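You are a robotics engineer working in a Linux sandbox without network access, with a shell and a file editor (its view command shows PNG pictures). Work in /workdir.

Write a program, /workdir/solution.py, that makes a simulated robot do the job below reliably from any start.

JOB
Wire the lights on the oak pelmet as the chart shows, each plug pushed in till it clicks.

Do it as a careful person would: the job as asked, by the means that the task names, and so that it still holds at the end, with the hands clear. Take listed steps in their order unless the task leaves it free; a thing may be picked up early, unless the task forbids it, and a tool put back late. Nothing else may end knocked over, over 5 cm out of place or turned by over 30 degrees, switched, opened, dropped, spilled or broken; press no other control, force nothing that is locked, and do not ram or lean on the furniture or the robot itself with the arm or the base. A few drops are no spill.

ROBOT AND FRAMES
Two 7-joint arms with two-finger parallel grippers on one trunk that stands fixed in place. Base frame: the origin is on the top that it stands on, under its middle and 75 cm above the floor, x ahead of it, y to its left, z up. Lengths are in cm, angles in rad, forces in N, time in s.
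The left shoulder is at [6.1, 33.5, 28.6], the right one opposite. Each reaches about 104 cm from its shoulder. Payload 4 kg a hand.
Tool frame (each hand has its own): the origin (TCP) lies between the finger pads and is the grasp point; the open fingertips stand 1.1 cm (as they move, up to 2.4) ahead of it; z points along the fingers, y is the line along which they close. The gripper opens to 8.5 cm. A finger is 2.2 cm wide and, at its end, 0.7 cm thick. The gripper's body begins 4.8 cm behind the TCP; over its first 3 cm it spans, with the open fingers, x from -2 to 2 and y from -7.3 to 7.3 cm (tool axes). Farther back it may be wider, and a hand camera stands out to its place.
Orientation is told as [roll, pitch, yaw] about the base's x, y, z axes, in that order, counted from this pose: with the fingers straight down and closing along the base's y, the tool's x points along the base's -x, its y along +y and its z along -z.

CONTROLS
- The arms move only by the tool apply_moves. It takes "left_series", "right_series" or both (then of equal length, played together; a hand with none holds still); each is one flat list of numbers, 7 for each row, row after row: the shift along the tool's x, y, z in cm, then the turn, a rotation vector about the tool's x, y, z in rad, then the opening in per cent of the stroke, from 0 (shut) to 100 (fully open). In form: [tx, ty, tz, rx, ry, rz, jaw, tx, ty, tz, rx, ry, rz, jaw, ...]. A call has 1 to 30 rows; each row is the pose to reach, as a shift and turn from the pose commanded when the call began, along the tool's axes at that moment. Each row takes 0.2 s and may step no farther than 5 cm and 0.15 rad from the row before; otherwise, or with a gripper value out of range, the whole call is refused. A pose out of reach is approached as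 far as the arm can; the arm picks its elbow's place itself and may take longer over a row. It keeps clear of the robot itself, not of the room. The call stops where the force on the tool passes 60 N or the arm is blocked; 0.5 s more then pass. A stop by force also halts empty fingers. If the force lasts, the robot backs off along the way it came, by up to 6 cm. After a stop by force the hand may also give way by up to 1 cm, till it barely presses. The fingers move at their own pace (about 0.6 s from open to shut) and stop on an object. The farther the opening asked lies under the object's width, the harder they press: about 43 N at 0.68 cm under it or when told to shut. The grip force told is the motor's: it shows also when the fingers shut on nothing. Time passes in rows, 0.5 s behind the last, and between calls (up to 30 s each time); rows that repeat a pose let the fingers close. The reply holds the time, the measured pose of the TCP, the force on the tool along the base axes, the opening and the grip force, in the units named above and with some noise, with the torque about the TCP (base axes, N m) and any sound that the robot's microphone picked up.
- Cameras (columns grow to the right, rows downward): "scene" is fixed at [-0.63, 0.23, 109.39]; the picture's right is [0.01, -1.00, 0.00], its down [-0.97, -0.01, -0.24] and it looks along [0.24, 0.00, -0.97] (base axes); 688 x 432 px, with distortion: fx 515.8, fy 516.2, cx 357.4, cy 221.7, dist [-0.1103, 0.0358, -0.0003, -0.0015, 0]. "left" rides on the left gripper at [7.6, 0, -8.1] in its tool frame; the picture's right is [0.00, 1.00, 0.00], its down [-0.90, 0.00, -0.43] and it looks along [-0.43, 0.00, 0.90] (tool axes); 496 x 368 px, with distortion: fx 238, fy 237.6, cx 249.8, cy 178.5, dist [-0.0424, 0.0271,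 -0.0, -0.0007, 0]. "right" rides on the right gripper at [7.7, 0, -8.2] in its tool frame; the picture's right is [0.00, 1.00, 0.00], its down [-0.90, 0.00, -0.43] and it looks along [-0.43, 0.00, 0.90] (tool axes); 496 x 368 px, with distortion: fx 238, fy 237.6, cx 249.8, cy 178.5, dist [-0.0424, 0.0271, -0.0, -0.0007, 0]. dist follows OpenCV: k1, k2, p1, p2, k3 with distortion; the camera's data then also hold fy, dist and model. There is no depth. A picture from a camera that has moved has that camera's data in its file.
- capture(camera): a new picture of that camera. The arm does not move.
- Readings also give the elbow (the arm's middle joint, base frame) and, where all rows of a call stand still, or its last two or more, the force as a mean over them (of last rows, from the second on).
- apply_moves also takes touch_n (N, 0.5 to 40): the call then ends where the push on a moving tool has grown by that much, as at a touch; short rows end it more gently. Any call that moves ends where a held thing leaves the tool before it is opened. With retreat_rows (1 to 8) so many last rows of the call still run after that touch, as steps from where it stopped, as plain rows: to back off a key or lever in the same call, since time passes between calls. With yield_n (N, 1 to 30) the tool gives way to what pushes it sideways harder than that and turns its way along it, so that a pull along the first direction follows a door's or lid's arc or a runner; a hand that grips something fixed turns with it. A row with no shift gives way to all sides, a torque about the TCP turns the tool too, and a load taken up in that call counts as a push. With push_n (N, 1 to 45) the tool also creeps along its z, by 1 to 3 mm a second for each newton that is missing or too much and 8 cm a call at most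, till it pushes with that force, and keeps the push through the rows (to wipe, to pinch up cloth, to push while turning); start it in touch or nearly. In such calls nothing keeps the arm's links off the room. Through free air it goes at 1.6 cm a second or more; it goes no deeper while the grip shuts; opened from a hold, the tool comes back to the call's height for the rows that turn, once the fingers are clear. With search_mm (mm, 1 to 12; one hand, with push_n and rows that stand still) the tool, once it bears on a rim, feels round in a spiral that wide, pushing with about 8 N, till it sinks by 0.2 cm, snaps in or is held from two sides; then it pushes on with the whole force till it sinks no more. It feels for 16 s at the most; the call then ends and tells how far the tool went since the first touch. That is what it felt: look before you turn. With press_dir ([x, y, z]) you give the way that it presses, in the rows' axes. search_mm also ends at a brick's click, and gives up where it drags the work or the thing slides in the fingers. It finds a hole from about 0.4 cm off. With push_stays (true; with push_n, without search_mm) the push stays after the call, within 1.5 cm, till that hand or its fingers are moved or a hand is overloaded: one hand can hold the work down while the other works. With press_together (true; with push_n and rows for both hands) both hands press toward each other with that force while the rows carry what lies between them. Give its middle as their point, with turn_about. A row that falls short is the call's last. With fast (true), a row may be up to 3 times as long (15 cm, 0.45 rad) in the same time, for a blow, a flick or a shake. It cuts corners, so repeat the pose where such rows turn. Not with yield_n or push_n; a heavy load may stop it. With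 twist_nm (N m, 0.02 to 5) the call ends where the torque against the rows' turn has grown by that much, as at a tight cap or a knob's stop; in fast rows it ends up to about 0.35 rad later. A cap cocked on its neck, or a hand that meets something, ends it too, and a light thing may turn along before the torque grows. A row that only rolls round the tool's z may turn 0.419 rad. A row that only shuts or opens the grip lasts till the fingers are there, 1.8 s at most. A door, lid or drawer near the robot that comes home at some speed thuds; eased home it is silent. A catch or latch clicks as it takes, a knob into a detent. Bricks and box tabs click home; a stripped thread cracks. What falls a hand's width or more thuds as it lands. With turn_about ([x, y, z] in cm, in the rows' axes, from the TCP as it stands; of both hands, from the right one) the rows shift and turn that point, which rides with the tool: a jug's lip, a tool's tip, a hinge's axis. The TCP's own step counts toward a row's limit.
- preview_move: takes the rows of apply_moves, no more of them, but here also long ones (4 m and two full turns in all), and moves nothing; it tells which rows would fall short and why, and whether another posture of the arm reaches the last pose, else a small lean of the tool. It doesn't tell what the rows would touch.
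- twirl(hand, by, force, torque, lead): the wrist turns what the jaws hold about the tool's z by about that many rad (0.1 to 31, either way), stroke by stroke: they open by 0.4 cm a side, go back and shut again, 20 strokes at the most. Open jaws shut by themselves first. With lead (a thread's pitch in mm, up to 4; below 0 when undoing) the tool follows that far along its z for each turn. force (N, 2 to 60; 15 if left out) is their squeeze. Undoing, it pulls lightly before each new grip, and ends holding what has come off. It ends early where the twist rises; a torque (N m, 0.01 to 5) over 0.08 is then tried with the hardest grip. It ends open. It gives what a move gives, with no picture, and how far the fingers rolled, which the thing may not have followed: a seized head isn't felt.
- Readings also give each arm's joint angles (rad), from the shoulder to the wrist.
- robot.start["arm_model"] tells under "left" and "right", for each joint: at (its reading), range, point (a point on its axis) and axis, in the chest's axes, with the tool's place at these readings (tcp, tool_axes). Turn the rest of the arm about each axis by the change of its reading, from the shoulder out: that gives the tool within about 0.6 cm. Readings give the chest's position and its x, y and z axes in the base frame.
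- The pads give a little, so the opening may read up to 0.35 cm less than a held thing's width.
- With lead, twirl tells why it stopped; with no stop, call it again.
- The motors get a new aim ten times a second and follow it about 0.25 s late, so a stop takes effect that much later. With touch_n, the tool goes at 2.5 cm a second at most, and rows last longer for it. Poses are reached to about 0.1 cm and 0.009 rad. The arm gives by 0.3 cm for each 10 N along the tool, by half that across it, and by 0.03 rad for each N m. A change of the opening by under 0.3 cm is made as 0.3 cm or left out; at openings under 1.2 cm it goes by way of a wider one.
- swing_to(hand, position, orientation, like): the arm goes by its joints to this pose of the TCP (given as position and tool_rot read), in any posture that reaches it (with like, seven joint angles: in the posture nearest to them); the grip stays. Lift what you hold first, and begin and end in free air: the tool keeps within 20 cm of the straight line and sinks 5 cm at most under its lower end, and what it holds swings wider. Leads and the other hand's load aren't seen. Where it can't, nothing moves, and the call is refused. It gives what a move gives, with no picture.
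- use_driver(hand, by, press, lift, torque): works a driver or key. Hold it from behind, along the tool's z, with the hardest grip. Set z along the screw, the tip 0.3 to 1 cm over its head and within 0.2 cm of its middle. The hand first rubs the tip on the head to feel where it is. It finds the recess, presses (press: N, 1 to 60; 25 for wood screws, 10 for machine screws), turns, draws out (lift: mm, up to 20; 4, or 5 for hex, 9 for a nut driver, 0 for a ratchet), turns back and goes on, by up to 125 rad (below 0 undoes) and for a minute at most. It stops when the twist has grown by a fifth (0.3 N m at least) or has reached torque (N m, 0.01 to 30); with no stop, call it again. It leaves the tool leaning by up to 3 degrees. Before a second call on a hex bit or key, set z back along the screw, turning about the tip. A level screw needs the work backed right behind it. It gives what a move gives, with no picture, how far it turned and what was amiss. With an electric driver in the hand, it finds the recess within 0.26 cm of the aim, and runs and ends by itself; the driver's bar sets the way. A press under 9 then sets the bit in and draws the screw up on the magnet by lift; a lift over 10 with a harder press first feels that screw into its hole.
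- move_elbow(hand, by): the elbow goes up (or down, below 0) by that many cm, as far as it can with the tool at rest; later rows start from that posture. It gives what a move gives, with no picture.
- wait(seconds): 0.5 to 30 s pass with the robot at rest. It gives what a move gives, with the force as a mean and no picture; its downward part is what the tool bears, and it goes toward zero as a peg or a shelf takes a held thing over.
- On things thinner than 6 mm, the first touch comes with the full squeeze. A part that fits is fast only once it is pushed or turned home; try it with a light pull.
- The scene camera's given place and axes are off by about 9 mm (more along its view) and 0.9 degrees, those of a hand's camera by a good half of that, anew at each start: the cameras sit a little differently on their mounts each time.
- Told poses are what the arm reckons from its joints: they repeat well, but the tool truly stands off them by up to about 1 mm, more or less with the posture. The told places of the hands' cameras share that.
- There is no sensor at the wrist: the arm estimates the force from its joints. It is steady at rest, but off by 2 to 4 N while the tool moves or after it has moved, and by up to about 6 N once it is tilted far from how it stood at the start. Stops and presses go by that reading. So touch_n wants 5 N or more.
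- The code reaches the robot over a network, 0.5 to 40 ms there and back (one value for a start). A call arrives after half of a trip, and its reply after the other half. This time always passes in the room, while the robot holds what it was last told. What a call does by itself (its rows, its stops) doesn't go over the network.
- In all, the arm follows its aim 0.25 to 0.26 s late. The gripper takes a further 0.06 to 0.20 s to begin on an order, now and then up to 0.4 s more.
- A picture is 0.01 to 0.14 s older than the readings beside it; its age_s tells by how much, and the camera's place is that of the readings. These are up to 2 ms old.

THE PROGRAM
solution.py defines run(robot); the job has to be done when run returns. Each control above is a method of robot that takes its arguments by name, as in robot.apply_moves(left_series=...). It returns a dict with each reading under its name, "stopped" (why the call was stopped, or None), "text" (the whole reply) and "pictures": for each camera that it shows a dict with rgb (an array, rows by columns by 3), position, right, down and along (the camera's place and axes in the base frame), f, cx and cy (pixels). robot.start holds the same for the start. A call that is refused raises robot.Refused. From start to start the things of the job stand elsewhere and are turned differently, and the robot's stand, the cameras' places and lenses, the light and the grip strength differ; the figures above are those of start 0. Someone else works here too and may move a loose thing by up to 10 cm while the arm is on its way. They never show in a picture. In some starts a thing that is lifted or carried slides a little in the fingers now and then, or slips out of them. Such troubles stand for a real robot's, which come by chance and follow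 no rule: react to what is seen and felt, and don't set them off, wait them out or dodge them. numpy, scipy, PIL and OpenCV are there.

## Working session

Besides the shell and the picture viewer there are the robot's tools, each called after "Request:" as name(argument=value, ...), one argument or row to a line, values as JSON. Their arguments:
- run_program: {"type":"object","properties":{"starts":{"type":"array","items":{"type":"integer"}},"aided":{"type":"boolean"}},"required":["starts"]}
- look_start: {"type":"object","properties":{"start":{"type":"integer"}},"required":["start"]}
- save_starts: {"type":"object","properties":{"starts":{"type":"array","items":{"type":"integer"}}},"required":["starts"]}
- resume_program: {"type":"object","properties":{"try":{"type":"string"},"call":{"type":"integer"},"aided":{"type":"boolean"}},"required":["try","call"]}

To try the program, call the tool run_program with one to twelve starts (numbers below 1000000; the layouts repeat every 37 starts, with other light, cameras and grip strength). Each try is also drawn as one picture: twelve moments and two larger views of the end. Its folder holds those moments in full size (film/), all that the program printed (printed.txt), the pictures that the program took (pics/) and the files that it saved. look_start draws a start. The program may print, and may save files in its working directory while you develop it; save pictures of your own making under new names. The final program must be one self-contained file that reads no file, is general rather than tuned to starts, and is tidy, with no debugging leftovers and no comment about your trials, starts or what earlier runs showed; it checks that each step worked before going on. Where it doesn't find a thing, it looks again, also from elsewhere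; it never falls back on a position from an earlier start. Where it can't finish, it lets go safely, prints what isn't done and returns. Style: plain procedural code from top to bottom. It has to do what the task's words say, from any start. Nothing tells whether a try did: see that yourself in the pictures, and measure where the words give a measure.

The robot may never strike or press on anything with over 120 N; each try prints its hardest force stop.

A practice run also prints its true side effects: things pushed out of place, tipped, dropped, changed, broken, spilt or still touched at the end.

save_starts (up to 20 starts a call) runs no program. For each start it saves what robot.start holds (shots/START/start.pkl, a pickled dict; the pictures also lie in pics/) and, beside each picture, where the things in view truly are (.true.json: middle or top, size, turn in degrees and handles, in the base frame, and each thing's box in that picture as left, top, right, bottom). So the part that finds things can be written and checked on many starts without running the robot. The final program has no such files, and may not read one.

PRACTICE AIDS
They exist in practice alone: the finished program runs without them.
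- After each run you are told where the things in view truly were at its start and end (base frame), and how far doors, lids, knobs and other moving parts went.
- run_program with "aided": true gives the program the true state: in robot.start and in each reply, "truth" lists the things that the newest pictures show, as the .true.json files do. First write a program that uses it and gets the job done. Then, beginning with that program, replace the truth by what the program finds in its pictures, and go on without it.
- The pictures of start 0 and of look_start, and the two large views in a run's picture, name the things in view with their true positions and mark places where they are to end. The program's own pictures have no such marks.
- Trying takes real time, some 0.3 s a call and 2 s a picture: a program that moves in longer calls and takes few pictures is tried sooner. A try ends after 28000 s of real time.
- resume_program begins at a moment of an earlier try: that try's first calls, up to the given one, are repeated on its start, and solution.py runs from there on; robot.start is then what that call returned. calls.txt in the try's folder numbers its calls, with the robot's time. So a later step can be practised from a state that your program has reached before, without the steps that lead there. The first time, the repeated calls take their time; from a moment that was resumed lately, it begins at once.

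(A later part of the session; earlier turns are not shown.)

```bash
cd /workdir && cat src/b_see.py
```

```text
# ---------------------------------------------------------------- finding the plugs

def colour_shares(colours, seen, scale):
    """For each lead's colour, how much each point of a top view has it (0 to 1)."""
    tone = tones(colours)
    tone -= np.median(tone[seen], axis=0)
    light, red, blue = np.moveaxis(tone * seen[..., None], -1, 0)
    levels = np.clip(128 + 80 * light, 0, 255).astype(np.uint8)
    light = light - (cv2.medianBlur(levels, int(3 * scale) * 2 + 1) - 128.0) / 80

    def ramp(values, low, high):
        return np.clip((values - low) / (high - low), 0, 1)

    shares = {"red": ramp(red, 0.12, 0.5), "blue": ramp(np.minimum(blue, -1.5 * red), 0.27, 0.5),
              "yellow": ramp(-blue, 0.15, 0.45) * ramp(-red, -0.3, -0.2)}
    plain = ramp(blue - red, 0.04, 0.15) * ramp(-abs(red + 0.12), -0.22, -0.12)
    shares["white"] = plain * ramp(light, 0.0, 0.22)
    beside_blue = cv2.dilate(shares["blue"], np.ones((scale // 2 * 2 - 1,) * 2))
    shares["black"] = plain * ramp(-light, 0.2, 0.42) * (1 - beside_blue)
    return {colour: share.astype(np.float32) for colour, share in shares.items()}


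def top_view(job, views, corner, size, scale, z=PLUG_Z):
    """The colour shares over a level rectangle, each point from the views that are nearest to it."""
    grid = level_grid(corner, size, z, scale)
    edge = job["pelmet"][0] - (0.3 if z < SOCKET_Z else 0.0)   # the board juts out under the sockets
    shares, total = {colour: 0.0 for colour in CHART}, np.zeros(grid.shape[:2], np.float32)
    for view in views:
        colours, seen = sample(view, grid)
        eye = camera_pose(view)[0]
        seen &= ~behind_gripper(view, grid) & (grid[..., 0] < edge)
        if seen.sum() < 20 * scale ** 2:
            continue
        steepness = (eye[2] - z) / np.linalg.norm(grid - eye, axis=2)
        weight = (seen * np.maximum(steepness, 0.5) ** 60).astype(np.float32)
        for colour, share in colour_shares(colours, seen, scale).items():
            shares[colour] = shares[colour] + weight * share
        total += weight
    return {"shares": {colour: share / np.maximum(total, 1e-30) for colour, share in shares.items()},
            "seen": total > 0, "points": grid[..., :2], "scale": scale}


def along_across(points, centre, yaw):
    """Points in a plug's own axes: toward its pin, and to its left."""
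    return (points - centre) @ heading(yaw), (points - centre) @ heading(yaw + np.pi / 2)


def plug_template(yaw, scale):
    """Weights that sum a plug's colour on its body, boot and cable and take it off all round."""
    half = int(3.7 * scale)
    u, v = along_across(np.dstack(np.mgrid[-half:half + 1, -half:half + 1]) / scale, 0.0, yaw)

    def patch(first, last, inner, outer):
        cover = np.clip(np.minimum(u - first, last - u) * scale + 0.5, 0, 1)
        cover *= np.clip((outer - abs(v)) * scale + 0.5, 0, 1) - np.clip((inner - abs(v)) * scale + 0.5, 0, 1)
        return cover / cover.sum()

    weights = (0.8 * patch(-1.3, 1.35, -1, 0.68) + 0.12 * patch(-2.2, -1.3, -1, 0.3)
               + 0.15 * patch(-3.4, -2.2, -1, 0.4) - 0.6 * patch(-1.3, 1.35, 0.75, 1.35)
               - 0.15 * patch(1.45, 2.2, 0.25, 1.0) - 0.25 * patch(2.4, 3.4, -1, 0.5)
               - 0.15 * patch(-2.2, -1.45, 0.5, 1.0))
    return weights.astype(np.float32)


def find_plugs(top, colour, count, allowed, turns=48):
    """Up to so many plugs of a colour, the surest first, with their middles where it is allowed."""
    if count == 0:
        return []
    share, yaws = top["shares"][colour], np.arange(turns) * 2 * np.pi / turns
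    best, best_turn = np.full(share.shape, -1.0, np.float32), np.zeros(share.shape, int)
    for turn, yaw in enumerate(yaws):
        score = cv2.filter2D(share, -1, plug_template(yaw, top["scale"]), borderType=cv2.BORDER_CONSTANT)
        best_turn[score > best] = turn
        best = np.maximum(best, score)
    best[~allowed] = -1
    plugs = []
    while len(plugs) < count and best.max() > 0.5:
        peak = np.unravel_index(np.argmax(best), best.shape)
        centre, yaw = top["points"][peak], wrap(yaws[best_turn[peak]])
        plugs.append({"colour": colour, "centre": centre, "yaw": yaw, "score": float(best[peak])})
        u, v = along_across(top["points"], centre, yaw)
        best[(abs(u + 0.5) < 2.9) & (abs(v) < 1.2)] = -1
    return plugs


def survey(job, x):
    """Look over the bench with both hands; gives the top view and the loose plugs."""
    hand, views = job["active"], []
    call_in(job, hand)
    for hand, y in ((hand, 0), (hand, SIDE[hand] * 26), (OTHER[hand], -SIDE[hand] * 26)):
        go_to_lookout(job, hand, y, x)
        views.append(look(job, hand))
    top = top_view(job, views, job["pelmet"] + [-32, -43], (32, 88), 8)
    x, y = np.moveaxis(top["points"] - job["pelmet"], -1, 0)
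    loose = []
    for colour, sockets in CHART.items():
        allowed = top["seen"] & (y > -39.8) & (x < -1.2)
        if colour == "black":
            allowed &= np.hypot(x, y - SUPPLY_Y) < LEAD_LENGTH[colour]
        for socket in job["plugged"].intersection(sockets):
            allowed &= (x < -5) | (abs(y - SOCKET_Y[socket]) > 2.5)
        loose += find_plugs(top, colour, len(empty_sockets(job, colour)), allowed)
    return top, loose


def empty_sockets(job, colour):
    return [socket for socket in CHART[colour] if socket not in job["plugged"]]


def trace_lead(top, colour, start, yaw, length):
    """Follow a lead over the top view in steps of 1 cm; gives place, yaw and colour share at each."""
    share = cv2.GaussianBlur(top["shares"][colour], (0, 0), 0.15 * top["scale"])
    paths = [(0.0, [(start + aside * heading(yaw + np.pi / 2), yaw, 0.0)]) for aside in np.arange(-2, 2.1, 0.25)]
    for _ in range(length):
        longer = []
        for score, path in paths:
            for turn in np.arange(-0.6, 0.61, 0.15):
                yaw = path[-1][1] + turn
                place = path[-1][0] + heading(yaw)
                pixel = np.clip(np.rint((place - top["points"][0, 0]) * top["scale"]), 0, np.array(share.shape) - 1)
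                value = share[tuple(pixel.astype(int))]
                longer.append((score + value - 0.5 * turn ** 2, path + [(place, yaw, value)]))
        paths = sorted(longer, key=lambda entry: -entry[0])[:150]
    return paths[0][1]
```

```bash
cd /workdir && cat src/c_plan.py
```

```text
# ---------------------------------------------------------------- choosing the next step
# A step takes a plug with a grip along a route of poses (middle, yaw, lift), then into a socket or down.

def side_of(socket):
    """1 for the socket of a lead's left end, -1 for that of its right end."""
    return -1 if any(socket == sockets[-1] for sockets in CHART.values()) else 1


def fixed_end(job, colour):
    """Where a lead that has just one loose plug leaves the pelmet; None if both are loose."""
    ends = [SOCKET_Y[socket] for socket in job["plugged"].intersection(CHART[colour])]
    ends += [SUPPLY_Y] * (colour == "black")
    return job["pelmet"] + [0, ends[0]] if ends else None


def distance_to_line(points, start, end):
    way = end - start
    part = np.clip(np.sum((points - start) * way, axis=-1) / (np.sum(way * way, axis=-1) + 1e-9), 0, 1)
    return np.linalg.norm(points - start - part[..., None] * way, axis=-1)


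def beside_sockets(job, sockets, points, room):
    """Which places have less than this room beside the raised end of a lead in one of these sockets."""
    x, y = np.moveaxis(points - job["pelmet"], -1, 0)
    return (x > -9.5) & np.any([abs(y - SOCKET_Y[socket]) < room for socket in sockets], axis=0)


def within_loop(job, colour, points):
    """Which places a lead is going to enclose or come close to, once it is plugged in."""
    x, y = np.moveaxis(points - job["pelmet"], -1, 0)
    ends = [SOCKET_Y[socket] for socket in CHART[colour]] + [SUPPLY_Y]
    beside = np.maximum(abs(y - (ends[0] + ends[1]) / 2) - abs(ends[0] - ends[1]) / 2 + 3, 0)
    loop = np.hypot(beside, np.maximum(3 - x - LOOP_DEPTH[colour], 0)) < 5.6
    return loop | beside_sockets(job, CHART[colour], points, 4.2)


def clutter(top, loose, plug):
    """What hinders a grip: how much of the plug is covered, of the fingers' room taken by leads, and by plugs."""
    u, v = along_across(top["points"], plug["centre"], plug["yaw"])
    foreign = sum(share for colour, share in top["shares"].items() if colour != plug["colour"])
    fingers = (abs(u + 0.45) < 1.35) & (abs(v) > 0.7) & (abs(v) < 2.3)
    covered = foreign[(abs(u + 0.1) < 1.2) & (abs(v) < 0.45)].mean()
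    leads = (foreign + top["shares"][plug["colour"]] * (abs(v) > 1.25))[fingers].mean()
    bodies = np.zeros(u.shape, bool)
    for other in loose:
        if other is not plug:
            u, v = along_across(top["points"], other["centre"], other["yaw"])
            bodies |= (abs(u) < 1.5) & (abs(v) < 0.7) | (abs(u) < 2.3) & (abs(v) < 0.3)
    return covered, leads, bodies[fingers].mean()


def misses_at(job, plug):
    """The hands that have failed on this plug where it lies now."""
    return [hand for colour, centre, hand in job["misses"]
            if colour == plug["colour"] and np.linalg.norm(centre - plug["centre"]) < 2]


def hindrance(job, top, loose, plug):
    """How hard the plug is to take: 0 where it lies free, 20 or more where the fingers can't get at it."""
    covered, leads, bodies = clutter(top, loose, plug)
    cramped = beside_sockets(job, job["plugged"], plug["centre"], 3.2)
    enclosed = any(within_loop(job, colour, plug["centre"]) for colour in CHART if not empty_sockets(job, colour))
    return (200 * max(covered - 0.04, 0) + 20 * leads + 300 * bodies + 25 * cramped + 3 * enclosed
            + 9 * len(misses_at(job, plug)))


def crowding(job, top, colour):
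    """How much of other leads, or of what wasn't seen, lies round each point of the top view."""
    foreign = sum(share for other, share in top["shares"].items() if other != colour) + ~top["seen"]
    return cv2.blur(foreign.astype(np.float32), (5 * top["scale"] + 1,) * 2)


def tcp_for(grip, centre, yaw, lift, tilt=0.0):
    """Where the TCP is when the gripped plug has this middle, yaw and nose-down tilt and is lifted so high."""
    tips = np.array([-grip["back"], 0.0, grip["clearance"] + 1.1 * np.sin(grip["pitch"]) - PLUG_Z])
    offset = tips - TIPS_AHEAD_OF_TCP * tool_axes(grip["pitch"], grip["flip"])[:, 2]
    return [*centre, PLUG_Z + lift] + Rotation.from_euler("yz", [tilt, yaw]).apply(offset)


def choose_grip(job, plug, route, flips=(0.0,), hands=tuple(SIDE)):
    """The easiest way for a hand to take the plug and bring it along a route; None if there is none."""
    best, ways = None, itertools.product((0.0, 0.12, -0.12, 0.25, -0.25), np.arange(0.0, 0.5, 0.075), flips, hands)
    for skew, pitch, flip, hand in ways:
        grip = {"hand": hand, "flip": flip, "pitch": pitch, "skew": skew, "clearance": 0.2, "width": 1.37,
                "back": plug.get("overhang", 0.6 + pitch if flip == 0 else 0.0)}
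        cost = 3 * pitch + 4 * abs(skew) + 0.3 * abs(flip) + 2 * misses_at(job, plug).count(hand)
        first = (plug["centre"], plug["yaw"] + skew, 0.0)
        poses = [first, *route, ((first[0] + route[0][0]) / 2, (first[1] + route[0][1]) / 2, route[0][2])]
        for centre, yaw, lift in poses:
            if cost < (best["cost"] if best else np.inf):
                cost += 2 * strain(hand, tcp_for(grip, centre, yaw, lift), pitch, yaw + flip) / len(poses)
        if cost < (best["cost"] if best else np.inf):
            best = dict(grip, cost=cost)
    return best


def route_to(job, socket):
    return [(socket_place(job, socket)[:2] - [5.5, 0], 0.0, 5.5)]


def plan_first_end(job, top, loose, plug):
    """Lift a loose lead clear of all others by this plug and lay it out toward one of its sockets.

    That draws it from under whatever lies on it and leaves it on top, so that no two leads hook.
    """
    colour, best = plug["colour"], None
    length, crowded = LEAD_LENGTH[colour], crowding(job, top, colour)
    last = [one for one in [plug] + loose if one["colour"] == colour and one is not plug] + [plug]
    start = np.array([max(last[0]["centre"][0] + 2, 27), last[0]["centre"][1]])
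    for (socket, other), depth in itertools.product(itertools.permutations(CHART[colour]), (4.0, 6.5, 9.0)):
        side, end = side_of(socket), route_to(job, socket)[0][0]
        run = np.array([depth, side * (length - 13)])
        tail = {"colour": colour, "centre": end - run - [2.3, 3.4 * side], "yaw": -1.25 * side}
        route = [(start, 0.0, length + 4), (end - run, 0.8 * side, length + 4),
                 (end - 0.93 * run, 0.8 * side, length - 1), (end - 0.27 * run, 0.8 * side, 0.54 * length),
                 (end, 0.0, 5.5)]
        grips = choose_grip(job, plug, route), choose_grip(job, tail, route_to(job, other))
        if grips[0]:
            cost = grips[0]["cost"] + (grips[1]["cost"] if grips[1] else 10)
            cost += 40 * crowded[np.linalg.norm(top["points"] - tail["centre"], axis=-1) < 1.5].mean()
            cost += 10 * beside_sockets(job, job["plugged"], tail["centre"] + [2, 0], 5.0)
            cost += 20 * (abs(tail["centre"][1] - job["pelmet"][1]) > 30)
            if best is None or cost < best["cost"]:
                best = {"plug": plug, "grip": grips[0], "route": route, "socket": socket, "cost": cost}
    return best


def plan_last_end(job, plug):
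    """Take a lead's last loose plug to its socket, turning it the way that doesn't loop the lead."""
    socket = empty_sockets(job, plug["colour"])[0]
    outward = side_of(socket) * np.pi / 2
    plug["yaw"] = wrap(plug["yaw"] - outward) + outward
    grip = choose_grip(job, plug, route_to(job, socket))
    return grip and {"plug": plug, "grip": grip, "route": route_to(job, socket), "socket": socket}


def plan_aside(job, top, loose, plug, yaw, making_way_for=None):
    """Move the plug to a clear place nearby and lay it down with this yaw."""
    colour, scale, end = plug["colour"], top["scale"], fixed_end(job, plug["colour"])
    points = top["points"][::scale, ::scale]
    x, y = np.moveaxis(points - job["pelmet"], -1, 0)
    distance = np.linalg.norm(points - plug["centre"], axis=-1)
    cost = 0.15 * distance + 25 * crowding(job, top, colour)[::scale, ::scale]
    barred = (x > -6) | (y < -36) | (y > 41) | (points[..., 0] < 14) | (distance < 3)
    barred |= beside_sockets(job, job["plugged"], points + [1, 0], 4.5)
    if end is not None:
        barred |= side_of(empty_sockets(job, colour)[0]) * (points[..., 1] - end[1]) < 5
        overhang = plug.get("overhang", 3)
        barred |= np.linalg.norm(points - overhang * heading(yaw) - end, axis=-1) > LEAD_LENGTH[colour] - overhang - 3
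    if making_way_for:
        for offset in ([0, 0], [1.7, 0], [0, 1], [0, -1]):
            barred |= within_loop(job, making_way_for, points + offset)
    for other in loose:
        if other is not plug:
            cost += 3 * np.maximum(5 - np.linalg.norm(points - other["centre"], axis=-1), 0)
            cost += 3 * np.maximum(3.5 - distance_to_line(other["centre"], points, points - 10 * heading(yaw)), 0)
    for place in points[~barred][np.argsort(cost[~barred])[:120:3]]:
        grip = choose_grip(job, plug, [(place, yaw, 0.0)], (0.0, np.pi, -np.pi))
        if grip:
            return {"plug": plug, "grip": grip, "route": [(place, yaw, 2.5)], "socket": None}
    return None


def plan_by_cable(job, top, loose, colour):
    """Draw a plug that is hidden or can't be gripped out into the open by its cable."""
    end, length = fixed_end(job, colour), LEAD_LENGTH[colour]
    plugs = [plug for plug in loose if plug["colour"] == colour]
    if end is not None:
        path = trace_lead(top, colour, end - [7.35, 0], np.pi, length - 10)
    elif plugs:
        start = plugs[0]["centre"] - 6 * heading(plugs[0]["yaw"])
        path = trace_lead(top, colour, start, plugs[0]["yaw"] + np.pi, length - 10)
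    else:
        return None
    handles = [{"colour": colour, "centre": place, "yaw": yaw, "overhang": length - 6 - arc}
               for arc, (place, yaw, share) in enumerate(path) if share > 0.3 and 5 <= length - 6 - arc <= 13]
    costs = [hindrance(job, top, loose, handle) + 0.7 * handle["overhang"] for handle in handles]
    for index in np.argsort(costs)[:3]:
        handle = handles[index]
        outward = 0.0 if end is None else side_of(empty_sockets(job, colour)[0]) * 1.25
        handle["yaw"] = wrap(handle["yaw"] - outward) + outward
        handle["centre"] = handle["centre"] + handle["overhang"] * heading(handle["yaw"])
        step = plan_aside(job, top, loose, handle, handle["yaw"] if end is None else outward)
        if step:
            return step
    return None


def shut_in(job, loose, colour):
    """Of each lead that this one would leave with no plug to take it by, the plug that is easiest to move."""
    blocked = []
    for other in CHART:
        plugs = [plug for plug in loose if plug["colour"] == other != colour]
        inside = [plug for plug in plugs if within_loop(job, colour, plug["centre"])]
        if inside and all(plug["hindrance"] >= 12 or within_loop(job, colour, plug["centre"]) for plug in plugs):
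            blocked.append(inside[0])
    return blocked


def choose_step(job, top, loose):
    """The next step, or None. A lead that is begun is finished first, and none is shut in by another."""
    for plug in loose:
        plug["hindrance"] = hindrance(job, top, loose, plug)
    loose.sort(key=lambda plug: plug["hindrance"])
    options = []
    for turn, colour in enumerate(CHART):
        if empty_sockets(job, colour) and job["setbacks"][colour] < MAX_SETBACKS:
            plugs = [plug for plug in loose if plug["colour"] == colour]
            cost = 2 * turn + (plugs[0]["hindrance"] if plugs else 30) + 3 * job["setbacks"][colour]
            cost += 5 * len(shut_in(job, loose, colour)) - 30 * (fixed_end(job, colour) is not None)
            options.append((cost, colour, plugs))
    for _, colour, plugs in sorted(options):
        for plug in shut_in(job, loose, colour):
            if plug["hindrance"] < 20 and job["setbacks"][plug["colour"]] < 3:
                step = plan_aside(job, top, loose, plug, plug["yaw"], colour)
                if step:
                    return step
        for limit in (20, np.inf):
            for plug in (plug for plug in plugs if plug["hindrance"] < limit):
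                begun = fixed_end(job, colour) is not None
                step = plan_last_end(job, plug) if begun else plan_first_end(job, top, loose, plug)
                step = step or plan_aside(job, top, loose, plug, 0.0)
                if step:
                    return step
            step = limit < np.inf and plan_by_cable(job, top, loose, colour)
            if step:
                return step
    return None
```

```bash
cd /workdir && cat src/d_act.py; cat src/dev.py
```

```text
# ---------------------------------------------------------------- handling a plug

def carry(job, grip, centre, yaw, lift, tilt=0.0, **options):
    """Move the hand so that the plug in it, or to be in it, comes to this pose."""
    position = tcp_for(grip, centre, yaw, lift, tilt)
    return move(job, grip["hand"], position, grip["pitch"] + tilt * np.cos(grip["flip"]), yaw + grip["flip"], **options)


def holding(job, grip):
    return abs(reading(job, grip["hand"], "finger_gap") - grip["width"]) < 0.23


def let_go(job, hand):
    move(job, hand, gap=2.3)
    shift(job, hand, [0, 0, 5], step=2.5)


def look_closely(job, plug, grip):
    """Find the plug again from above its left and its right, which also shows its height and tilt.

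    Gives a top view of it, or None where it isn't there any more.
    """
    hand, yaw = grip["hand"], plug["yaw"] + grip["skew"]
    left = heading(yaw + np.pi / 2)
    over = plug["centre"] + (7.6 * np.cos(grip["pitch"]) - 10.4 * np.sin(grip["pitch"])) * heading(yaw + grip["flip"])
    if job[hand]["pose"][2] > 14:
        carry(job, grip, over, yaw, 11.0, gap=STROKE)
    centres, turns, slants = [], [], []
    for aside in (4.5, -4.5):
        carry(job, grip, over + aside * left, yaw, 6.5, gap=STROKE, hold=2)
        view = look(job, hand)
        top = top_view(job, [view], plug["centre"] - 8, (16, 16), 14)
        near = top["seen"] & (np.linalg.norm(top["points"] - plug["centre"], axis=-1) < 3.0)
        for found in find_plugs(top, plug["colour"], 1, near, 180):
            eye = camera_pose(view)[0]
            if abs(wrap(found["yaw"] - plug["yaw"])) < 0.8:
                centres.append(found["centre"])
                turns.append(wrap(found["yaw"] - plug["yaw"]))
                slants.append((eye[:2] - found["centre"]) @ left / (eye[2] - PLUG_Z))
    if len(centres) < 2:
        return None
    spread = max(slants[0] - slants[1], 0.3)
    seeming_height = (centres[1] - centres[0]) @ left / spread
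    raised = seeming_height - (0.5 if plug["colour"] == "white" else 0.2)   # the lit top shows best
    tilt = np.arctan((turns[0] - turns[1]) / spread) + 0.07
    plug["centre"] = np.mean(centres, axis=0) + seeming_height * np.mean(slants) * left
    plug["yaw"] += np.mean(turns)
    plug["raised"], plug["tilt"] = raised * (raised > 0.22), np.clip(tilt, -0.55, 0.6) * (abs(tilt) > 0.15)
    return top


def pick(job, loose, plug, grip):
    """Grip a plug after a close look, or its cable if it has an overhang. Tells whether the hand holds it."""
    hand, raised, tilt = grip["hand"], 0.0, 0.0
    call_in(job, hand)
    if "overhang" in plug:
        grip["clearance"], grip["width"] = 0.05, 0.35
        carry(job, grip, plug["centre"], plug["yaw"] + grip["skew"], 11.0)
    else:
        top = look_closely(job, plug, grip)
        if top is None:
            print("unseen")
            return False
        raised, tilt = plug["raised"], plug["tilt"]
        if raised or tilt: print(f"(r{raised:.1f} t{tilt:.1f})")
        grip["clearance"] = max(0.52 - raised, 0.2) if clutter(top, loose, plug)[1] > 0.03 else 0.2
        grip["pitch"] = np.clip(grip["pitch"], -tilt * np.cos(grip["flip"]), 0.75 - tilt * np.cos(grip["flip"]))
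    yaw = plug["yaw"] + grip["skew"]
    if not carry(job, grip, plug["centre"], yaw, raised + 4, tilt, gap=2.4 + 3 * abs(grip["skew"]), hold=3):
        print("unreached")
        return False
    adopt_measured_pose(job, hand)
    carry(job, grip, plug["centre"], yaw, raised, tilt, step=0.5, touch_n=7)
    if reading(job, hand, "position")[2] > tcp_for(grip, plug["centre"], yaw, raised + 0.35, tilt)[2]:
        shift(job, hand, [0, 0, 4])
        print("high")
        return False
    move(job, hand, gap=0.0)
    if not holding(job, grip):
        print("gap", reading(job, hand, "finger_gap"))
        let_go(job, hand)
        return False
    return True


def follow(job, plug, grip, route):
    """Lift the plug and carry it along a route. Stops where its lead catches or it leaves the fingers."""
    for centre, yaw, lift in [(plug["centre"], plug["yaw"] + grip["skew"], min(route[0][2], 8.0))] + route:
        carry(job, grip, centre, yaw, lift, touch_n=9)
        if job["reply"]["stopped"] or not holding(job, grip):
            return False
    return True


def lay_down(job, grip):
    """Lower what the hand holds onto the bench, clear of the pelmet and its plugs, and let go. Gives the place."""
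    hand = grip["hand"]
    x, y, z, _, yaw, _ = job[hand]["pose"]
    offset = tcp_for(grip, np.zeros(2), yaw - grip["flip"], 0.05)
    place = np.array([min(x - offset[0], job["pelmet"][0] - 7.5), y - offset[1]])
    for aside in (0.0, 1.2, -1.2):
        if not beside_sockets(job, job["plugged"], place + [0, aside], 4.0):
            place[1] += aside
            break
    if holding(job, grip):
        move(job, hand, [*(place + offset[:2]), z], touch_n=9)
        move(job, hand, [*job[hand]["pose"][:2], offset[2]], step=0.5, touch_n=6)
    let_go(job, hand)
    return place


def push_in(job, grip, socket):
    """Push the plug along x in short steps. Tells "home" at the click, "off" if the pin is on the face, else "stuck"."""
    hand = grip["hand"]
    x, y, z = job[hand]["pose"][:3]
    seated = tcp_for(grip, socket_place(job, socket)[:2] + [SEATED_X, 0.0], 0.0, 0.0)[0]
    rest = reading(job, hand, "contact_force")[0]
    for depth in np.arange(-0.9, 3.2, 0.4):
        heard, before = len(job["heard"]), x
        moved = move(job, hand, [seated + depth, y, z], step=0.4)
        x, push = reading(job, hand, "position")[0], rest - reading(job, hand, "contact_force")[0]
        if "snap" in job["heard"][heard:] or "click" in job["heard"][heard:]:
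            move(job, hand, [x + 0.1, y, z])
            return "home"
        if push > 11 and x < seated - (0.6 if x - before < 0.06 else 0.9):
            return "off"
        if not moved or push > 42 or x > seated + 0.7:
            break
    return "stuck"


def insert(job, grip, socket):
    """Put the held plug into a socket, trying a little to each side if the pin misses the hole."""
    hand, place = grip["hand"], socket_place(job, socket)[:2]
    if not carry(job, grip, place - [3.4, 0], 0.0, SOCKET_Z - PLUG_Z, step=0.5, touch_n=8):
        return False
    adopt_measured_pose(job, hand)
    if abs(reading(job, hand, "finger_gap") - 1.4) > 0.05: print("rolled")
    for aside, up in ((0, 0), (0, -0.4), (0, 0.4), (0.35, 0), (-0.35, 0)):
        carry(job, grip, place + [-3.1, aside], 0.0, SOCKET_Z - PLUG_Z + up)
        start = job[hand]["pose"][:3].copy()
        result = push_in(job, grip, socket)
        if result == "home":
            return True
        print(result)
        move(job, hand, start, step=0.6)
        if result == "stuck" or not holding(job, grip):
            return False
    return False


def sticking_out(job, hand, socket):
    """How far a close picture shows the socket's plug to be short of home; None if it shows no plug."""
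    colour = next(colour for colour, sockets in CHART.items() if socket in sockets)
    place = socket_place(job, socket)[:2]
    for z in (12.0, 15.0):
        go_to_lookout(job, hand, SOCKET_Y[socket], z=z)
        top = top_view(job, [look(job, hand)], place - [12, 7], (12, 14), 14, SOCKET_Z + PLUG_Z)
        near = np.all(abs(top["points"] - place + [1.9, 0]) < [1.2, 0.5], axis=-1)
        for found in find_plugs(top, colour, 1, near):
            if abs(found["yaw"]) < 0.3:
                return place[0] + SEATED_X - found["centre"][0]
    return None


def check_socket(job, hand, socket):
    """Look whether the socket's plug is home, press it home if it sticks out, and keep the tally."""
    call_in(job, hand)
    short = sticking_out(job, hand, socket)
    if short is not None and short > 0.4:
        print(f"short{short:.1f}")
        plug = {"colour": None, "centre": socket_place(job, socket)[:2] + [SEATED_X - short, 0], "yaw": 0.0}
        grip = choose_grip(job, plug, [(plug["centre"], 0.0, SOCKET_Z - PLUG_Z)], hands=(hand,))
        if grip and carry(job, grip, plug["centre"], 0.0, 7.0, gap=2.3, hold=3):
            if carry(job, grip, plug["centre"], 0.0, SOCKET_Z - PLUG_Z, step=0.5, touch_n=7):
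                move(job, hand, gap=0.0)
                if holding(job, grip) and push_in(job, grip, socket) != "home":
                    carry(job, grip, plug["centre"] - [2.5, 0], 0.0, SOCKET_Z - PLUG_Z, step=0.5)
                    lay_down(job, grip)
            let_go(job, hand)
        short = sticking_out(job, hand, socket)
    job["plugged"].discard(socket)
    if short is not None and short <= 0.4:
        job["plugged"].add(socket)
    else:
        print("empty", socket)


def take_step(job, loose, step):
    """Carry out a step; tells whether the plug was taken. One that won't go in is laid down and gripped anew."""
    plug, grip, route, socket = (step[key] for key in ("plug", "grip", "route", "socket"))
    hand = grip["hand"]
    for attempt in range(3):
        if not pick(job, loose, plug, grip):
            return attempt > 0
        arrived = follow(job, plug, grip, route)
        if not arrived: print("caught")
        if not (arrived and socket):
            lay_down(job, grip)
            return arrived
        if insert(job, grip, socket):
            let_go(job, hand)
            break
        plug["centre"], plug["yaw"], route = lay_down(job, grip), 0.0, route_to(job, socket)
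        grip = choose_grip(job, plug, route, hands=(hand,)) or grip
    check_socket(job, hand, socket)
    return True


# ---------------------------------------------------------------- the job

def check_all(job):
    """Look again at every socket that has had its plug."""
    job["heard"] = ""
    for socket in sorted(job["plugged"], key=SOCKET_Y.get):
        check_socket(job, "left" if socket_place(job, socket)[1] > 0 else "right", socket)


def wire_all(job):
    lookouts = [-2.0, -7.0, 2.0]
    for _ in range(MAX_STEPS):
        if "pop" in job["heard"] or len(job["plugged"]) == len(SOCKET_Y):
            if "pop" in job["heard"]: print("POP")
            check_all(job)
        if len(job["plugged"]) == len(SOCKET_Y):
            return
        for x in lookouts:
            top, loose = survey(job, x)
            if all(any(plug["colour"] == colour for plug in loose) for colour in CHART if empty_sockets(job, colour)):
                break
            print("again")
        step = choose_step(job, top, loose)
        if step is None:
            return
        plug, hand = step["plug"], step["grip"]["hand"]
        taken = take_step(job, loose, step)
        if not taken:
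            job["misses"].append((plug["colour"], plug["centre"], hand))
        if step["socket"] not in job["plugged"]:
            job["setbacks"][plug["colour"]] += 1
        s = step["socket"]; print(s[0] + s.split()[1] if s else plug["colour"] + (" cable" if "overhang" in plug else " aside"), hand[0] + "!" * (not taken))


def run(robot):
    job = {"robot": robot, "reply": robot.start, "heard": "", "plugged": set(), "misses": [],
           "setbacks": dict.fromkeys(CHART, 0)}
    for hand in SIDE:
        job[hand] = {"pose": np.zeros(6), "gap": STROKE, "parked": False, "mount": np.zeros(6)}
        adopt_measured_pose(job, hand)
    for hand in [hand for hand in SIDE if not set_posture(job, hand)]:
        print("swing", hand, set_posture(job, hand))
    if not (find_pelmet(job) and calibrate(job, "right") and calibrate(job, "left")):
        print("Not done: the pelmet's sockets were not found, so nothing is wired.")
        return
    wire_all(job)
    for hand in SIDE:
        park(job, hand)
    print("left:", set(SOCKET_Y) - job["plugged"])

import pickle as _pk
class _Proxy:
    def __init__(s,r):
        s.r=r; s.start=r.start; s.Refused=r.Refused; s.f=open('log.pkl','wb'); _pk.dump(('start',{},r.start),s.f)
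    def __getattr__(s,name):
        def f(**kw):
            out=getattr(s.r,name)(**kw); _pk.dump((name,kw,out),s.f); s.f.flush(); return out
        return f
_run=run
def run(robot):
    import builtins
    L=[]
    globals()['print']=lambda *a: L.append(' '.join(str(x) for x in a).strip())
    try: _run(_Proxy(robot))
    finally: builtins.print('; '.join(l for l in L if not l.startswith('r')))
```

```bash
cd /workdir && cat view.py && cat oor.py plan.py kin.py && diff vers/29_192622.py vers/29_194924.py | head -300
```

```text
# replay a logged run with the program version that made it; save surveys, steps, and the call each began at
import sys,time,io,contextlib
from rp import *
from mont import mont
class Done(Exception): pass
def replay(D,src=None):
    f=f'/tmp/rep_{D}.pkl'
    if os.path.exists(f) and not src: return pickle.load(open(f,'rb'))
    R=records(D); DD=glob.glob(f'runs/{D}')[0]
    if not src:
        t=os.path.getmtime(DD+'/log.pkl'); src=max([v for v in glob.glob('vers/*.py') if os.path.getmtime(v)<t],key=os.path.getmtime)
    m=mod(src)
    class Rb:
        start=R[0][2]; i=0; Refused=KeyError
        def __getattr__(s,name):
            def g(**kw):
                s.i+=1
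                if s.i>=len(R) or R[s.i][0]!=name: raise Done(f'diverged at {s.i}')
                return R[s.i][2]
            return g
    rb=Rb(); EV=[]; tv=m.top_view; out={'surveys':[],'ev':EV,'views':{}}
    def top_view(job,views,*a,**k):
        top=tv(job,views,*a,**k); top['views']=views; out['pelmet']=job['pelmet'].copy(); return top
    m.top_view=top_view
    lk=m.look
    def look(job,hand):
        v=lk(job,hand); v['call']=rb.i; v['truth']=things(R[rb.i][2]); out['views'][rb.i]=v; return v
    m.look=look
    sv=m.survey
    def survey(job,*a,**k):
        r=sv(job,*a,**k); top,loose=r[:2]
        g=m.level_grid(job['pelmet']+[-28,-41],(30,84),0.7,8); acc=np.zeros(g.shape,np.float32); best=np.full(g.shape[:2],1e9)
        for v in top['views']:
            c,seen=m.sample(v,g); seen&=~m.behind_gripper(v,g); d=np.linalg.norm(g-m.camera_pose(v)[0],axis=2); u=seen&(d<best); acc[u]=c[u]; best[u]=d[u]
        im=acc.astype(np.uint8)[...,::-1].copy(); px=lambda p:tuple(int(t) for t in ((p-g[0,0,:2])*8)[::-1])
        for p in (loose.values() if isinstance(loose,dict) else loose): cv2.line(im,px(p['centre']),px(p['centre']+3*m.heading(p['yaw'])),(0,255,0),1)
        out['surveys'].append([rb.i,im[::-1,::-1].copy(),'']); out.setdefault('states',[]).append((top['views'],set(job['plugged']))); return r
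    m.survey=survey
    def pr(*a):
        s=' '.join(str(x) for x in a); EV.append((rb.i,s))
        if out['surveys']: out['surveys'][-1][2]+=s+' '
    m.print=pr
    try: m.run(rb)
    except Done as e: pr(e)
    pickle.dump(out,open(f,'wb')); return out
def calls(D,a,b):
    R=records(D)
    for i in range(a,min(b,len(R))):
        n,kw,o=R[i]
        if n=='capture': print(i,'cap',kw['camera'],[(t['name'][:3],t['centre'],t['yaw']+90,t['tilt']) for t in things(o) if t['name'].endswith('plug') and len(sys.argv)>5 and t['name'].startswith(sys.argv[5])]); continue
        h='left' if 'left_series' in kw or kw.get('hand')=='left' else 'right'
        x=[l[:110] for l in o['text'].split('\n') if l.startswith(('heard','stopped in')) or 'out of reach' in l]
        print(i,h[0],o[h+'_position'],np.round(o[h+'_tool_rot'],2).tolist(),'F',np.round(o[h+'_contact_force']).astype(int).tolist(),o[h+'_finger_gap'],*x)
if __name__=='__main__':
    D=sys.argv[2]
    if sys.argv[1]=='s':
        o=replay(D); S=o['surveys']; a,b=(int(x) for x in sys.argv[3:5]) if len(sys.argv)>3 else (0,12)
        mont([s[1] for s in S[a:b]],'v/a.png',3,0.8,[f'{s[0]} {s[2][:56]}' for s in S[a:b]])
    if sys.argv[1]=='c': calls(D,int(sys.argv[3]),int(sys.argv[4]))
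    if sys.argv[1]=='p':
        R=records(D); I=[i for i in range(int(sys.argv[3]),int(sys.argv[4])) if R[i][0]=='capture']
        crop=[int(a) for a in sys.argv[5].split(',')] if len(sys.argv)>5 else [0,0,700,500]
        ims=[R[i][2]['pictures'][R[i][1]['camera']]['rgb'] for i in I]
        ims=[(im if im.shape[1]>500 else im[::-1,::-1])[crop[1]:crop[1]+crop[3],crop[0]:crop[0]+crop[2],::-1].copy() for im in ims]
        mont(ims,'v/b.png',int(sys.argv[7]) if len(sys.argv)>7 else 4,float(sys.argv[6]) if len(sys.argv)>6 else 0.7,I)
from rp import *
import re
for D in sys.argv[1:]:
    R=records(D); last=-9
    for i,(n,kw,o) in enumerate(R):
        if n=='apply_moves' and ('out of reach' in o['text'] or o['stopped']):
            h='left' if 'left_series' in kw else 'right'
            w=re.findall(r'\(row \d+: (.*?)\)?; short by ([\d.]+)',o['text'])
            if i-last>4: print(D[4:],i,h[0],np.round(o[h+'_position']).astype(int).tolist(),np.round(o[h+'_tool_rot'][1:],1).tolist(),(w[-1][0][:34],w[-1][1]) if w else str(o['stopped'])[:50], np.round(o[h+'_contact_force']).astype(int).tolist() if o['stopped'] else '')
            last=i
# run the present planner on logged survey pictures
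from view import *
def state(m,D,k):
    o=replay(D); views,pl=o['states'][k]; it=iter(views)
    job={'pelmet':o['pelmet'],'plugged':set(pl),'misses':[],'setbacks':dict.fromkeys(m.CHART,0),'active':'left'}
    m.call_in=m.go_to_lookout=lambda *a,**k:None; m.look=lambda *a:next(it)
    return (job,*m.survey(job,-2))
if __name__=='__main__':
    m=mod('final.py')
    for D in sys.argv[1:]:
        D,_,ks=D.partition(':')
        for k in ([int(x) for x in ks.split(',')] if ks else range(len(replay(D)['states']))):
            job,top,loose=state(m,D,k); t=time.time(); s=m.choose_step(job,top,loose); P=job['pelmet']
            print(D[9:],k,' '.join(f"{p['colour'][:3]}{p['hindrance']:.0f}" for p in loose if p['hindrance']>3),'=>',s and (s['plug']['colour'],np.round(s['plug']['centre']-P).tolist(),s['plug'].get('overhang'),s['socket'],s['grip']['hand'][0],round(s['grip']['pitch'],2),np.round(s['route'][min(1,len(s['route'])-1)][0]-P).tolist()),f'{time.time()-t:.1f}s')
import pickle,numpy as np
from scipy.spatial.transform import Rotation as Rot
from scipy.optimize import least_squares
d=pickle.load(open('shots/0/start.pkl','rb'))
AM=d['arm_model']; CH=np.array(d['chest position'])
R0=np.diag([-1.,1.,-1.])
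def rot(roll=0,pitch=0,yaw=0): return Rot.from_euler('xyz',[roll,pitch,yaw]).as_matrix()@R0
def fk(h,q):
    m=AM[h]; R=np.eye(3); t=np.zeros(3); pts=[]
    for i in range(7):
        p=np.array(m['point'][i]); a=np.array(m['axis'][i]); a=a/np.linalg.norm(a)
        Ri=Rot.from_rotvec(a*(q[i]-m['at'][i])).as_matrix()
        pts.append(R@p+t+CH)
        t=R@(p-Ri@p)+t; R=R@Ri
    return R@np.array(m['tcp'])+t+CH, R@np.array(m['tool_axes']).T, pts
def ik(h,p,R,q0,q3=None):
    def f(q):
        pp,RR,_=fk(h,q)
        e=[(pp-p),30*Rot.from_matrix(RR.T@R).as_rotvec()]
        e.append([10*(q[2]-q3)])
        return np.concatenate(e)
    s=least_squares(f,q0)
    return s.x,s.cost
if __name__=='__main__':
    print(fk('left',[-0.113, -0.113, -0.363, 2.344, -0.052, 0.904, 2.923])[:2])
    for p in ([32,28.5,3],[37,38.5,3],[32,12,3],[22,5,1],[20,-10,1],[30,-20,1]):
        q=np.array([0,0.3,0,2.2,0,0.7,3.0])
        for q3 in (0,-0.3,-0.6,-1,-1.4):
            q,c=ik('left',np.array(p),rot(),q,q3)
            print(p,q3,np.round(q,2),round(c,3),np.round(fk('left',q)[2][3]))
1a2,3
> import itertools
> 
18,25c20,23
< CHART = {"black": ["DIMMER IN"], "white": ["DIMMER OUT", "SPLITTER IN"],
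<          "red": ["LAMP 1", "SPLITTER 1"], "yellow": ["SPLITTER 2", "LAMP 2"],
<          "blue": ["SPLITTER 3", "LAMP 3"]}
< 
< LEAD_LENGTH = {"black": 29, "white": 36, "red": 26, "yellow": 26, "blue": 40}   # between the ends' middles
< LOOP_DEPTH = {"black": 15.5, "white": 13.5, "red": 12.5, "yellow": 12.5, "blue": 12.5}   # once plugged in
< TURN = {"DIMMER IN": 0, "SPLITTER 1": 1, "LAMP 1": 1.5, "DIMMER OUT": 3, "SPLITTER IN": 5,
<         "SPLITTER 3": 12, "SPLITTER 2": 14, "LAMP 2": 15, "LAMP 3": 20}   # the lower, the sooner
---
> CHART = {"black": ["DIMMER IN"], "red": ["LAMP 1", "SPLITTER 1"], "white": ["DIMMER OUT", "SPLITTER IN"],
>          "yellow": ["SPLITTER 2", "LAMP 2"], "blue": ["SPLITTER 3", "LAMP 3"]}
> LEAD_LENGTH = {"black": 29, "red": 26, "white": 36, "yellow": 26, "blue": 40}   # between the ends' middles
> LOOP_DEPTH = {"black": 15.5, "red": 12.5, "white": 13.5, "yellow": 12.5, "blue": 12.5}   # once plugged in
30a29,32
> # How long to keep trying.
> MAX_STEPS = 36
> MAX_SETBACKS = 7   # steps with one lead that plug nothing in
> 
105c107,108
<     if not (25.5 < stretch < 70 and -0.55 < twist < 5.0):
---
>     across_trunk = SIDE[hand] * wrist[1] < -30 and wrist[0] < 0.24 * abs(wrist[1])
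>     if across_trunk or not (25.5 < stretch < 69 and -0.55 < twist < 5.0):
107c110
<     return max(0.0, -twist) + max(0.0, stretch - 50) / 50
---
>     return max(0.0, -twist) + max(0.0, stretch - 55) / 20
151c154
<     job["active"] = hand
---
>     job["active"], job["pelmet"] = hand, job[hand].get("pelmet", job["pelmet"])
375a379
>             job[hand]["pelmet"] = job["pelmet"].copy()   # each arm reckons places a little differently
404a409
>     edge = job["pelmet"][0] - (0.3 if z < SOCKET_Z else 0.0)   # the board juts out under the sockets
409c414
<         seen &= ~behind_gripper(view, grid) & (grid[..., 0] < job["pelmet"][0] - 0.3)
---
>         seen &= ~behind_gripper(view, grid) & (grid[..., 0] < edge)
444a450,451
>     if count == 0:
>         return []
462,463c469,470
< def survey(job, x=-2.0):
<     """Look over the bench with both hands; gives the top view and the loose plugs by socket."""
---
> def survey(job, x):
>     """Look over the bench with both hands; gives the top view and the loose plugs."""
471c478
<     loose = {}
---
>     loose = []
478,483c485
<         empty = [socket for socket in sockets if socket not in job["plugged"]]
<         plugs = find_plugs(top, colour, len(empty), allowed) if empty else []
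<         for socket, plug in zip(empty, sorted(plugs, key=lambda plug: -plug["centre"][1])):
<             side = -1 if socket == sockets[-1] else 1
<             yaw = wrap(plug["yaw"] - side * np.pi / 2) + side * np.pi / 2
<             loose[socket] = dict(plug, socket=socket, side=side, yaw=yaw)
---
>         loose += find_plugs(top, colour, len(empty_sockets(job, colour)), allowed)
486a489,509
> def empty_sockets(job, colour):
>     return [socket for socket in CHART[colour] if socket not in job["plugged"]]
> 
> 
> def trace_lead(top, colour, start, yaw, length):
>     """Follow a lead over the top view in steps of 1 cm; gives place, yaw and colour share at each."""
>     share = cv2.GaussianBlur(top["shares"][colour], (0, 0), 0.15 * top["scale"])
>     paths = [(0.0, [(start + aside * heading(yaw + np.pi / 2), yaw, 0.0)]) for aside in np.arange(-2, 2.1, 0.25)]
>     for _ in range(length):
>         longer = []
>         for score, path in paths:
>             for turn in np.arange(-0.6, 0.61, 0.15):
>                 yaw = path[-1][1] + turn
>                 place = path[-1][0] + heading(yaw)
>                 pixel = np.clip(np.rint((place - top["points"][0, 0]) * top["scale"]), 0, np.array(share.shape) - 1)
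>                 value = share[tuple(pixel.astype(int))]
>                 longer.append((score + value - 0.5 * turn ** 2, path + [(place, yaw, value)]))
>         paths = sorted(longer, key=lambda entry: -entry[0])[:150]
>     return paths[0][1]
> 
> 
487a511,523
> # A step takes a plug with a grip along a route of poses (middle, yaw, lift), then into a socket or down.
> 
> def side_of(socket):
>     """1 for the socket of a lead's left end, -1 for that of its right end."""
>     return -1 if any(socket == sockets[-1] for sockets in CHART.values()) else 1
> 
> 
> def fixed_end(job, colour):
>     """Where a lead that has just one loose plug leaves the pelmet; None if both are loose."""
>     ends = [SOCKET_Y[socket] for socket in job["plugged"].intersection(CHART[colour])]
>     ends += [SUPPLY_Y] * (colour == "black")
>     return job["pelmet"] + [0, ends[0]] if ends else None
> 
495,502c531,534
< def other_end(job, loose, plug):
<     """The lead's other plug, if it is loose, and where that end of the lead is."""
<     others = [socket for socket in CHART[plug["colour"]] if socket != plug["socket"]]
<     if not others:
<         return None, job["pelmet"] + [0, SUPPLY_Y]
<     if others[0] in loose:
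<         return loose[others[0]], loose[others[0]]["centre"]
<     return None, socket_place(job, others[0])[:2]
---
> def beside_sockets(job, sockets, points, room):
>     """Which places have less than this room beside the raised end of a lead in one of these sockets."""
>     x, y = np.moveaxis(points - job["pelmet"], -1, 0)
>     return (x > -9.5) & np.any([abs(y - SOCKET_Y[socket]) < room for socket in sockets], axis=0)
505,507c537,539
< def in_the_way(job, loose, plug, points):
<     """Which of these places the plug's lead is going to lie on or enclose."""
<     colour, (x, y) = plug["colour"], np.moveaxis(points - job["pelmet"], -1, 0)
---
> def within_loop(job, colour, points):
>     """Which places a lead is going to enclose or come close to, once it is plugged in."""
>     x, y = np.moveaxis(points - job["pelmet"], -1, 0)
511,526c543
<     alongside = (x > -9) & (abs(y - SOCKET_Y[plug["socket"]]) < 4.3)
<     mate, end = other_end(job, loose, plug)
<     if mate is None:
<         return alongside | loop
<     socket = socket_place(job, plug["socket"])[:2]
<     bend = socket - [11, 0]
<     tail = end - 5 * heading(mate["yaw"])
<     tail = bend + (tail - bend) * min(1.0, (LEAD_LENGTH[colour] - 11) / np.linalg.norm(tail - bend))
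<     trail = np.minimum(distance_to_line(points, socket, bend), distance_to_line(points, bend, tail)) < 2.7
<     return alongside | trail | (loop & (colour != "blue"))
< 
< 
< def goes_first(job, loose, plug):
<     """False where this plug would have to be carried past its mate, which loops the lead."""
<     mate, end = other_end(job, loose, plug)
<     return mate is None or plug["side"] * (socket_place(job, plug["socket"])[1] - end[1]) > 3
---
>     return loop | beside_sockets(job, CHART[colour], points, 4.2)
537c554
<     for other in loose.values():
---
>     for other in loose:
543a561,566
> def misses_at(job, plug):
>     """The hands that have failed on this plug where it lies now."""
>     return [hand for colour, centre, hand in job["misses"]
>             if colour == plug["colour"] and np.linalg.norm(centre - plug["centre"]) < 2]
> 
> 
544a568
>     """How hard the plug is to take: 0 where it lies free, 20 or more where the fingers can't get at it."""
546,574c570,633
<     misses = sum(colour == plug["colour"] and np.linalg.norm(centre - plug["centre"]) < 2
<                  for colour, centre, _ in job["misses"])
<     return 200 * max(covered - 0.04, 0) + 20 * leads + 300 * bodies + 8 * misses
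< 
< 
< def tcp_for(grip, centre, yaw, lift):
<     """Where the TCP is when the gripped plug has this middle and yaw and is lifted so high."""
<     tips = [*(centre - grip["back"] * heading(yaw)), grip["clearance"] + 1.1 * np.sin(grip["pitch"]) + lift]
<     return tips - TIPS_AHEAD_OF_TCP * tool_axes(grip["pitch"], yaw + grip["flip"])[:, 2]
< 
< 
< def choose_grip(job, plug, centre, yaw, flips=(0.0,), hands=tuple(SIDE)):
<     """The easiest way for a hand to take the plug and bring it to a pose; None if there is none."""
<     best = None
<     for hand in hands:
<         misses = sum(used == hand and np.linalg.norm(place - plug["centre"]) < 2 for _, place, used in job["misses"])
<         for flip in flips:
<             for pitch in np.arange(0.0, 0.5, 0.05):
<                 for skew in (0.0, 0.12, -0.12, 0.25, -0.25):
<                     grip = {"hand": hand, "flip": flip, "pitch": pitch, "skew": skew, "clearance": 0.2,
<                             "back": 0.6 + 1.0 * pitch if flip == 0 else 0.0}
<                     cost = 3 * pitch + 4 * abs(skew) + 0.3 * abs(flip) + 2 * misses
<                     for part in (0.0, 0.33, 0.67, 1.0):
<                         turned = (1 - part) * (plug["yaw"] + skew) + part * yaw
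<                         place = (1 - part) * plug["centre"] + part * centre
<                         cost += strain(hand, tcp_for(grip, place, turned, 0.0 if part in (0, 1) else 5.0),
<                                        pitch, turned + flip) / 2
<                     if cost < (best["cost"] if best else np.inf):
<                         best = dict(grip, cost=cost)
---
>     cramped = beside_sockets(job, job["plugged"], plug["centre"], 3.2)
>     enclosed = any(within_loop(job, colour, plug["centre"]) for colour in CHART if not empty_sockets(job, colour))
>     return (200 * max(covered - 0.04, 0) + 20 * leads + 300 * bodies + 25 * cramped + 3 * enclosed
>             + 9 * len(misses_at(job, plug)))
> 
> 
> def crowding(job, top, colour):
>     """How much of other leads, or of what wasn't seen, lies round each point of the top view."""
>     foreign = sum(share for other, share in top["shares"].items() if other != colour) + ~top["seen"]
>     return cv2.blur(foreign.astype(np.float32), (5 * top["scale"] + 1,) * 2)
> 
> 
> def tcp_for(grip, centre, yaw, lift, tilt=0.0):
>     """Where the TCP is when the gripped plug has this middle, yaw and nose-down tilt and is lifted so high."""
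>     tips = np.array([-grip["back"], 0.0, grip["clearance"] + 1.1 * np.sin(grip["pitch"]) - PLUG_Z])
>     offset = tips - TIPS_AHEAD_OF_TCP * tool_axes(grip["pitch"], grip["flip"])[:, 2]
>     return [*centre, PLUG_Z + lift] + Rotation.from_euler("yz", [tilt, yaw]).apply(offset)
> 
> 
> def choose_grip(job, plug, route, flips=(0.0,), hands=tuple(SIDE)):
>     """The easiest way for a hand to take the plug and bring it along a route; None if there is none."""
>     best, ways = None, itertools.product((0.0, 0.12, -0.12, 0.25, -0.25), np.arange(0.0, 0.5, 0.075), flips, hands)
>     for skew, pitch, flip, hand in ways:
>         grip = {"hand": hand, "flip": flip, "pitch": pitch, "skew": skew, "clearance": 0.2, "width": 1.37,
>                 "back": plug.get("overhang", 0.6 + pitch if flip == 0 else 0.0)}
>         cost = 3 * pitch + 4 * abs(skew) + 0.3 * abs(flip) + 2 * misses_at(job, plug).count(hand)
>         first = (plug["centre"], plug["yaw"] + skew, 0.0)
>         poses = [first, *route, ((first[0] + route[0][0]) / 2, (first[1] + route[0][1]) / 2, route[0][2])]
>         for centre, yaw, lift in poses:
>             if cost < (best["cost"] if best else np.inf):
>                 cost += 2 * strain(hand, tcp_for(grip, centre, yaw, lift), pitch, yaw + flip) / len(poses)
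>         if cost < (best["cost"] if best else np.inf):
>             best = dict(grip, cost=cost)
>     return best
> 
> 
> def route_to(job, socket):
>     return [(socket_place(job, socket)[:2] - [5.5, 0], 0.0, 5.5)]
> 
> 
> def plan_first_end(job, top, loose, plug):
>     """Lift a loose lead clear of all others by this plug and lay it out toward one of its sockets.
> 
>     That draws it from under whatever lies on it and leaves it on top, so that no two leads hook.
>     """
>     colour, best = plug["colour"], None
>     length, crowded = LEAD_LENGTH[colour], crowding(job, top, colour)
>     last = [one for one in [plug] + loose if one["colour"] == colour and one is not plug] + [plug]
>     start = np.array([max(last[0]["centre"][0] + 2, 27), last[0]["centre"][1]])
>     for (socket, other), depth in itertools.product(itertools.permutations(CHART[colour]), (4.0, 6.5, 9.0)):
>         side, end = side_of(socket), route_to(job, socket)[0][0]
>         run = np.array([depth, side * (length - 13)])
>         tail = {"colour": colour, "centre": end - run - [2.3, 3.4 * side], "yaw": -1.25 * side}
>         route = [(start, 0.0, length + 4), (end - run, 0.8 * side, length + 4),
>                  (end - 0.93 * run, 0.8 * side, length - 1), (end - 0.27 * run, 0.8 * side, 0.54 * length),
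>                  (end, 0.0, 5.5)]
>         grips = choose_grip(job, plug, route), choose_grip(job, tail, route_to(job, other))
>         if grips[0]:
>             cost = grips[0]["cost"] + (grips[1]["cost"] if grips[1] else 10)
>             cost += 40 * crowded[np.linalg.norm(top["points"] - tail["centre"], axis=-1) < 1.5].mean()
>             cost += 10 * beside_sockets(job, job["plugged"], tail["centre"] + [2, 0], 5.0)
>             cost += 20 * (abs(tail["centre"][1] - job["pelmet"][1]) > 30)
>             if best is None or cost < best["cost"]:
>                 best = {"plug": plug, "grip": grips[0], "route": route, "socket": socket, "cost": cost}
578,580c637,648
< def free_spot(job, top, loose, plug, yaw, making_way_for=None):
<     """A clear place to lay the plug at with this yaw, and a grip that gets it there; or None."""
<     scale = top["scale"]
---
> def plan_last_end(job, plug):
>     """Take a lead's last loose plug to its socket, turning it the way that doesn't loop the lead."""
>     socket = empty_sockets(job, plug["colour"])[0]
>     outward = side_of(socket) * np.pi / 2
>     plug["yaw"] = wrap(plug["yaw"] - outward) + outward
>     grip = choose_grip(job, plug, route_to(job, socket))
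>     return grip and {"plug": plug, "grip": grip, "route": route_to(job, socket), "socket": socket}
> 
> 
> def plan_aside(job, top, loose, plug, yaw, making_way_for=None):
>     """Move the plug to a clear place nearby and lay it down with this yaw."""
>     colour, scale, end = plug["colour"], top["scale"], fixed_end(job, plug["colour"])
582,584d649
<     foreign = sum(share for colour, share in top["shares"].items() if colour != plug["colour"]) + ~top["seen"]
<     crowding = cv2.blur(foreign.astype(np.float32), (5 * scale + 1,) * 2)[::scale, ::scale]
<     mate, end = other_end(job, loose, plug)
586,591c651,662
<     cost = 0.15 * np.linalg.norm(points - plug["centre"], axis=-1) + 25 * crowding
<     cost[(x > -5) | (y < -36) | (y > 41) | (points[..., 0] < 13)] = np.inf
<     cost[plug["side"] * (points[..., 1] - end[1]) < 5] = np.inf
<     if mate is None:
<         cost[np.linalg.norm(points - end, axis=-1) > LEAD_LENGTH[plug["colour"]] - 6] = np.inf
<     for other in loose.values():
---
>     distance = np.linalg.norm(points - plug["centre"], axis=-1)
>     cost = 0.15 * distance + 25 * crowding(job, top, colour)[::scale, ::scale]
>     barred = (x > -6) | (y < -36) | (y > 41) | (points[..., 0] < 14) | (distance < 3)
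>     barred |= beside_sockets(job, job["plugged"], points + [1, 0], 4.5)
>     if end is not None:
>         barred |= side_of(empty_sockets(job, colour)[0]) * (points[..., 1] - end[1]) < 5
>         overhang = plug.get("overhang", 3)
>         barred |= np.linalg.norm(points - overhang * heading(yaw) - end, axis=-1) > LEAD_LENGTH[colour] - overhang - 3
>     if making_way_for:
>         for offset in ([0, 0], [1.7, 0], [0, 1], [0, -1]):
>             barred |= within_loop(job, making_way_for, points + offset)
>     for other in loose:
595,600c666,667
<     if making_way_for:
<         for offset in ([0, 0], [1.7, 0], [0, 1], [0, -1]):
<             cost[in_the_way(job, loose, making_way_for, points + offset)] = np.inf
<     for index in np.argsort(cost, axis=None)[:90:3]:
<         index = np.unravel_index(index, cost.shape)
<         grip = cost[index] < np.inf and choose_grip(job, plug, points[index], yaw, (0.0, np.pi, -np.pi))
---
>     for place in points[~barred][np.argsort(cost[~barred])[:120:3]]:
```

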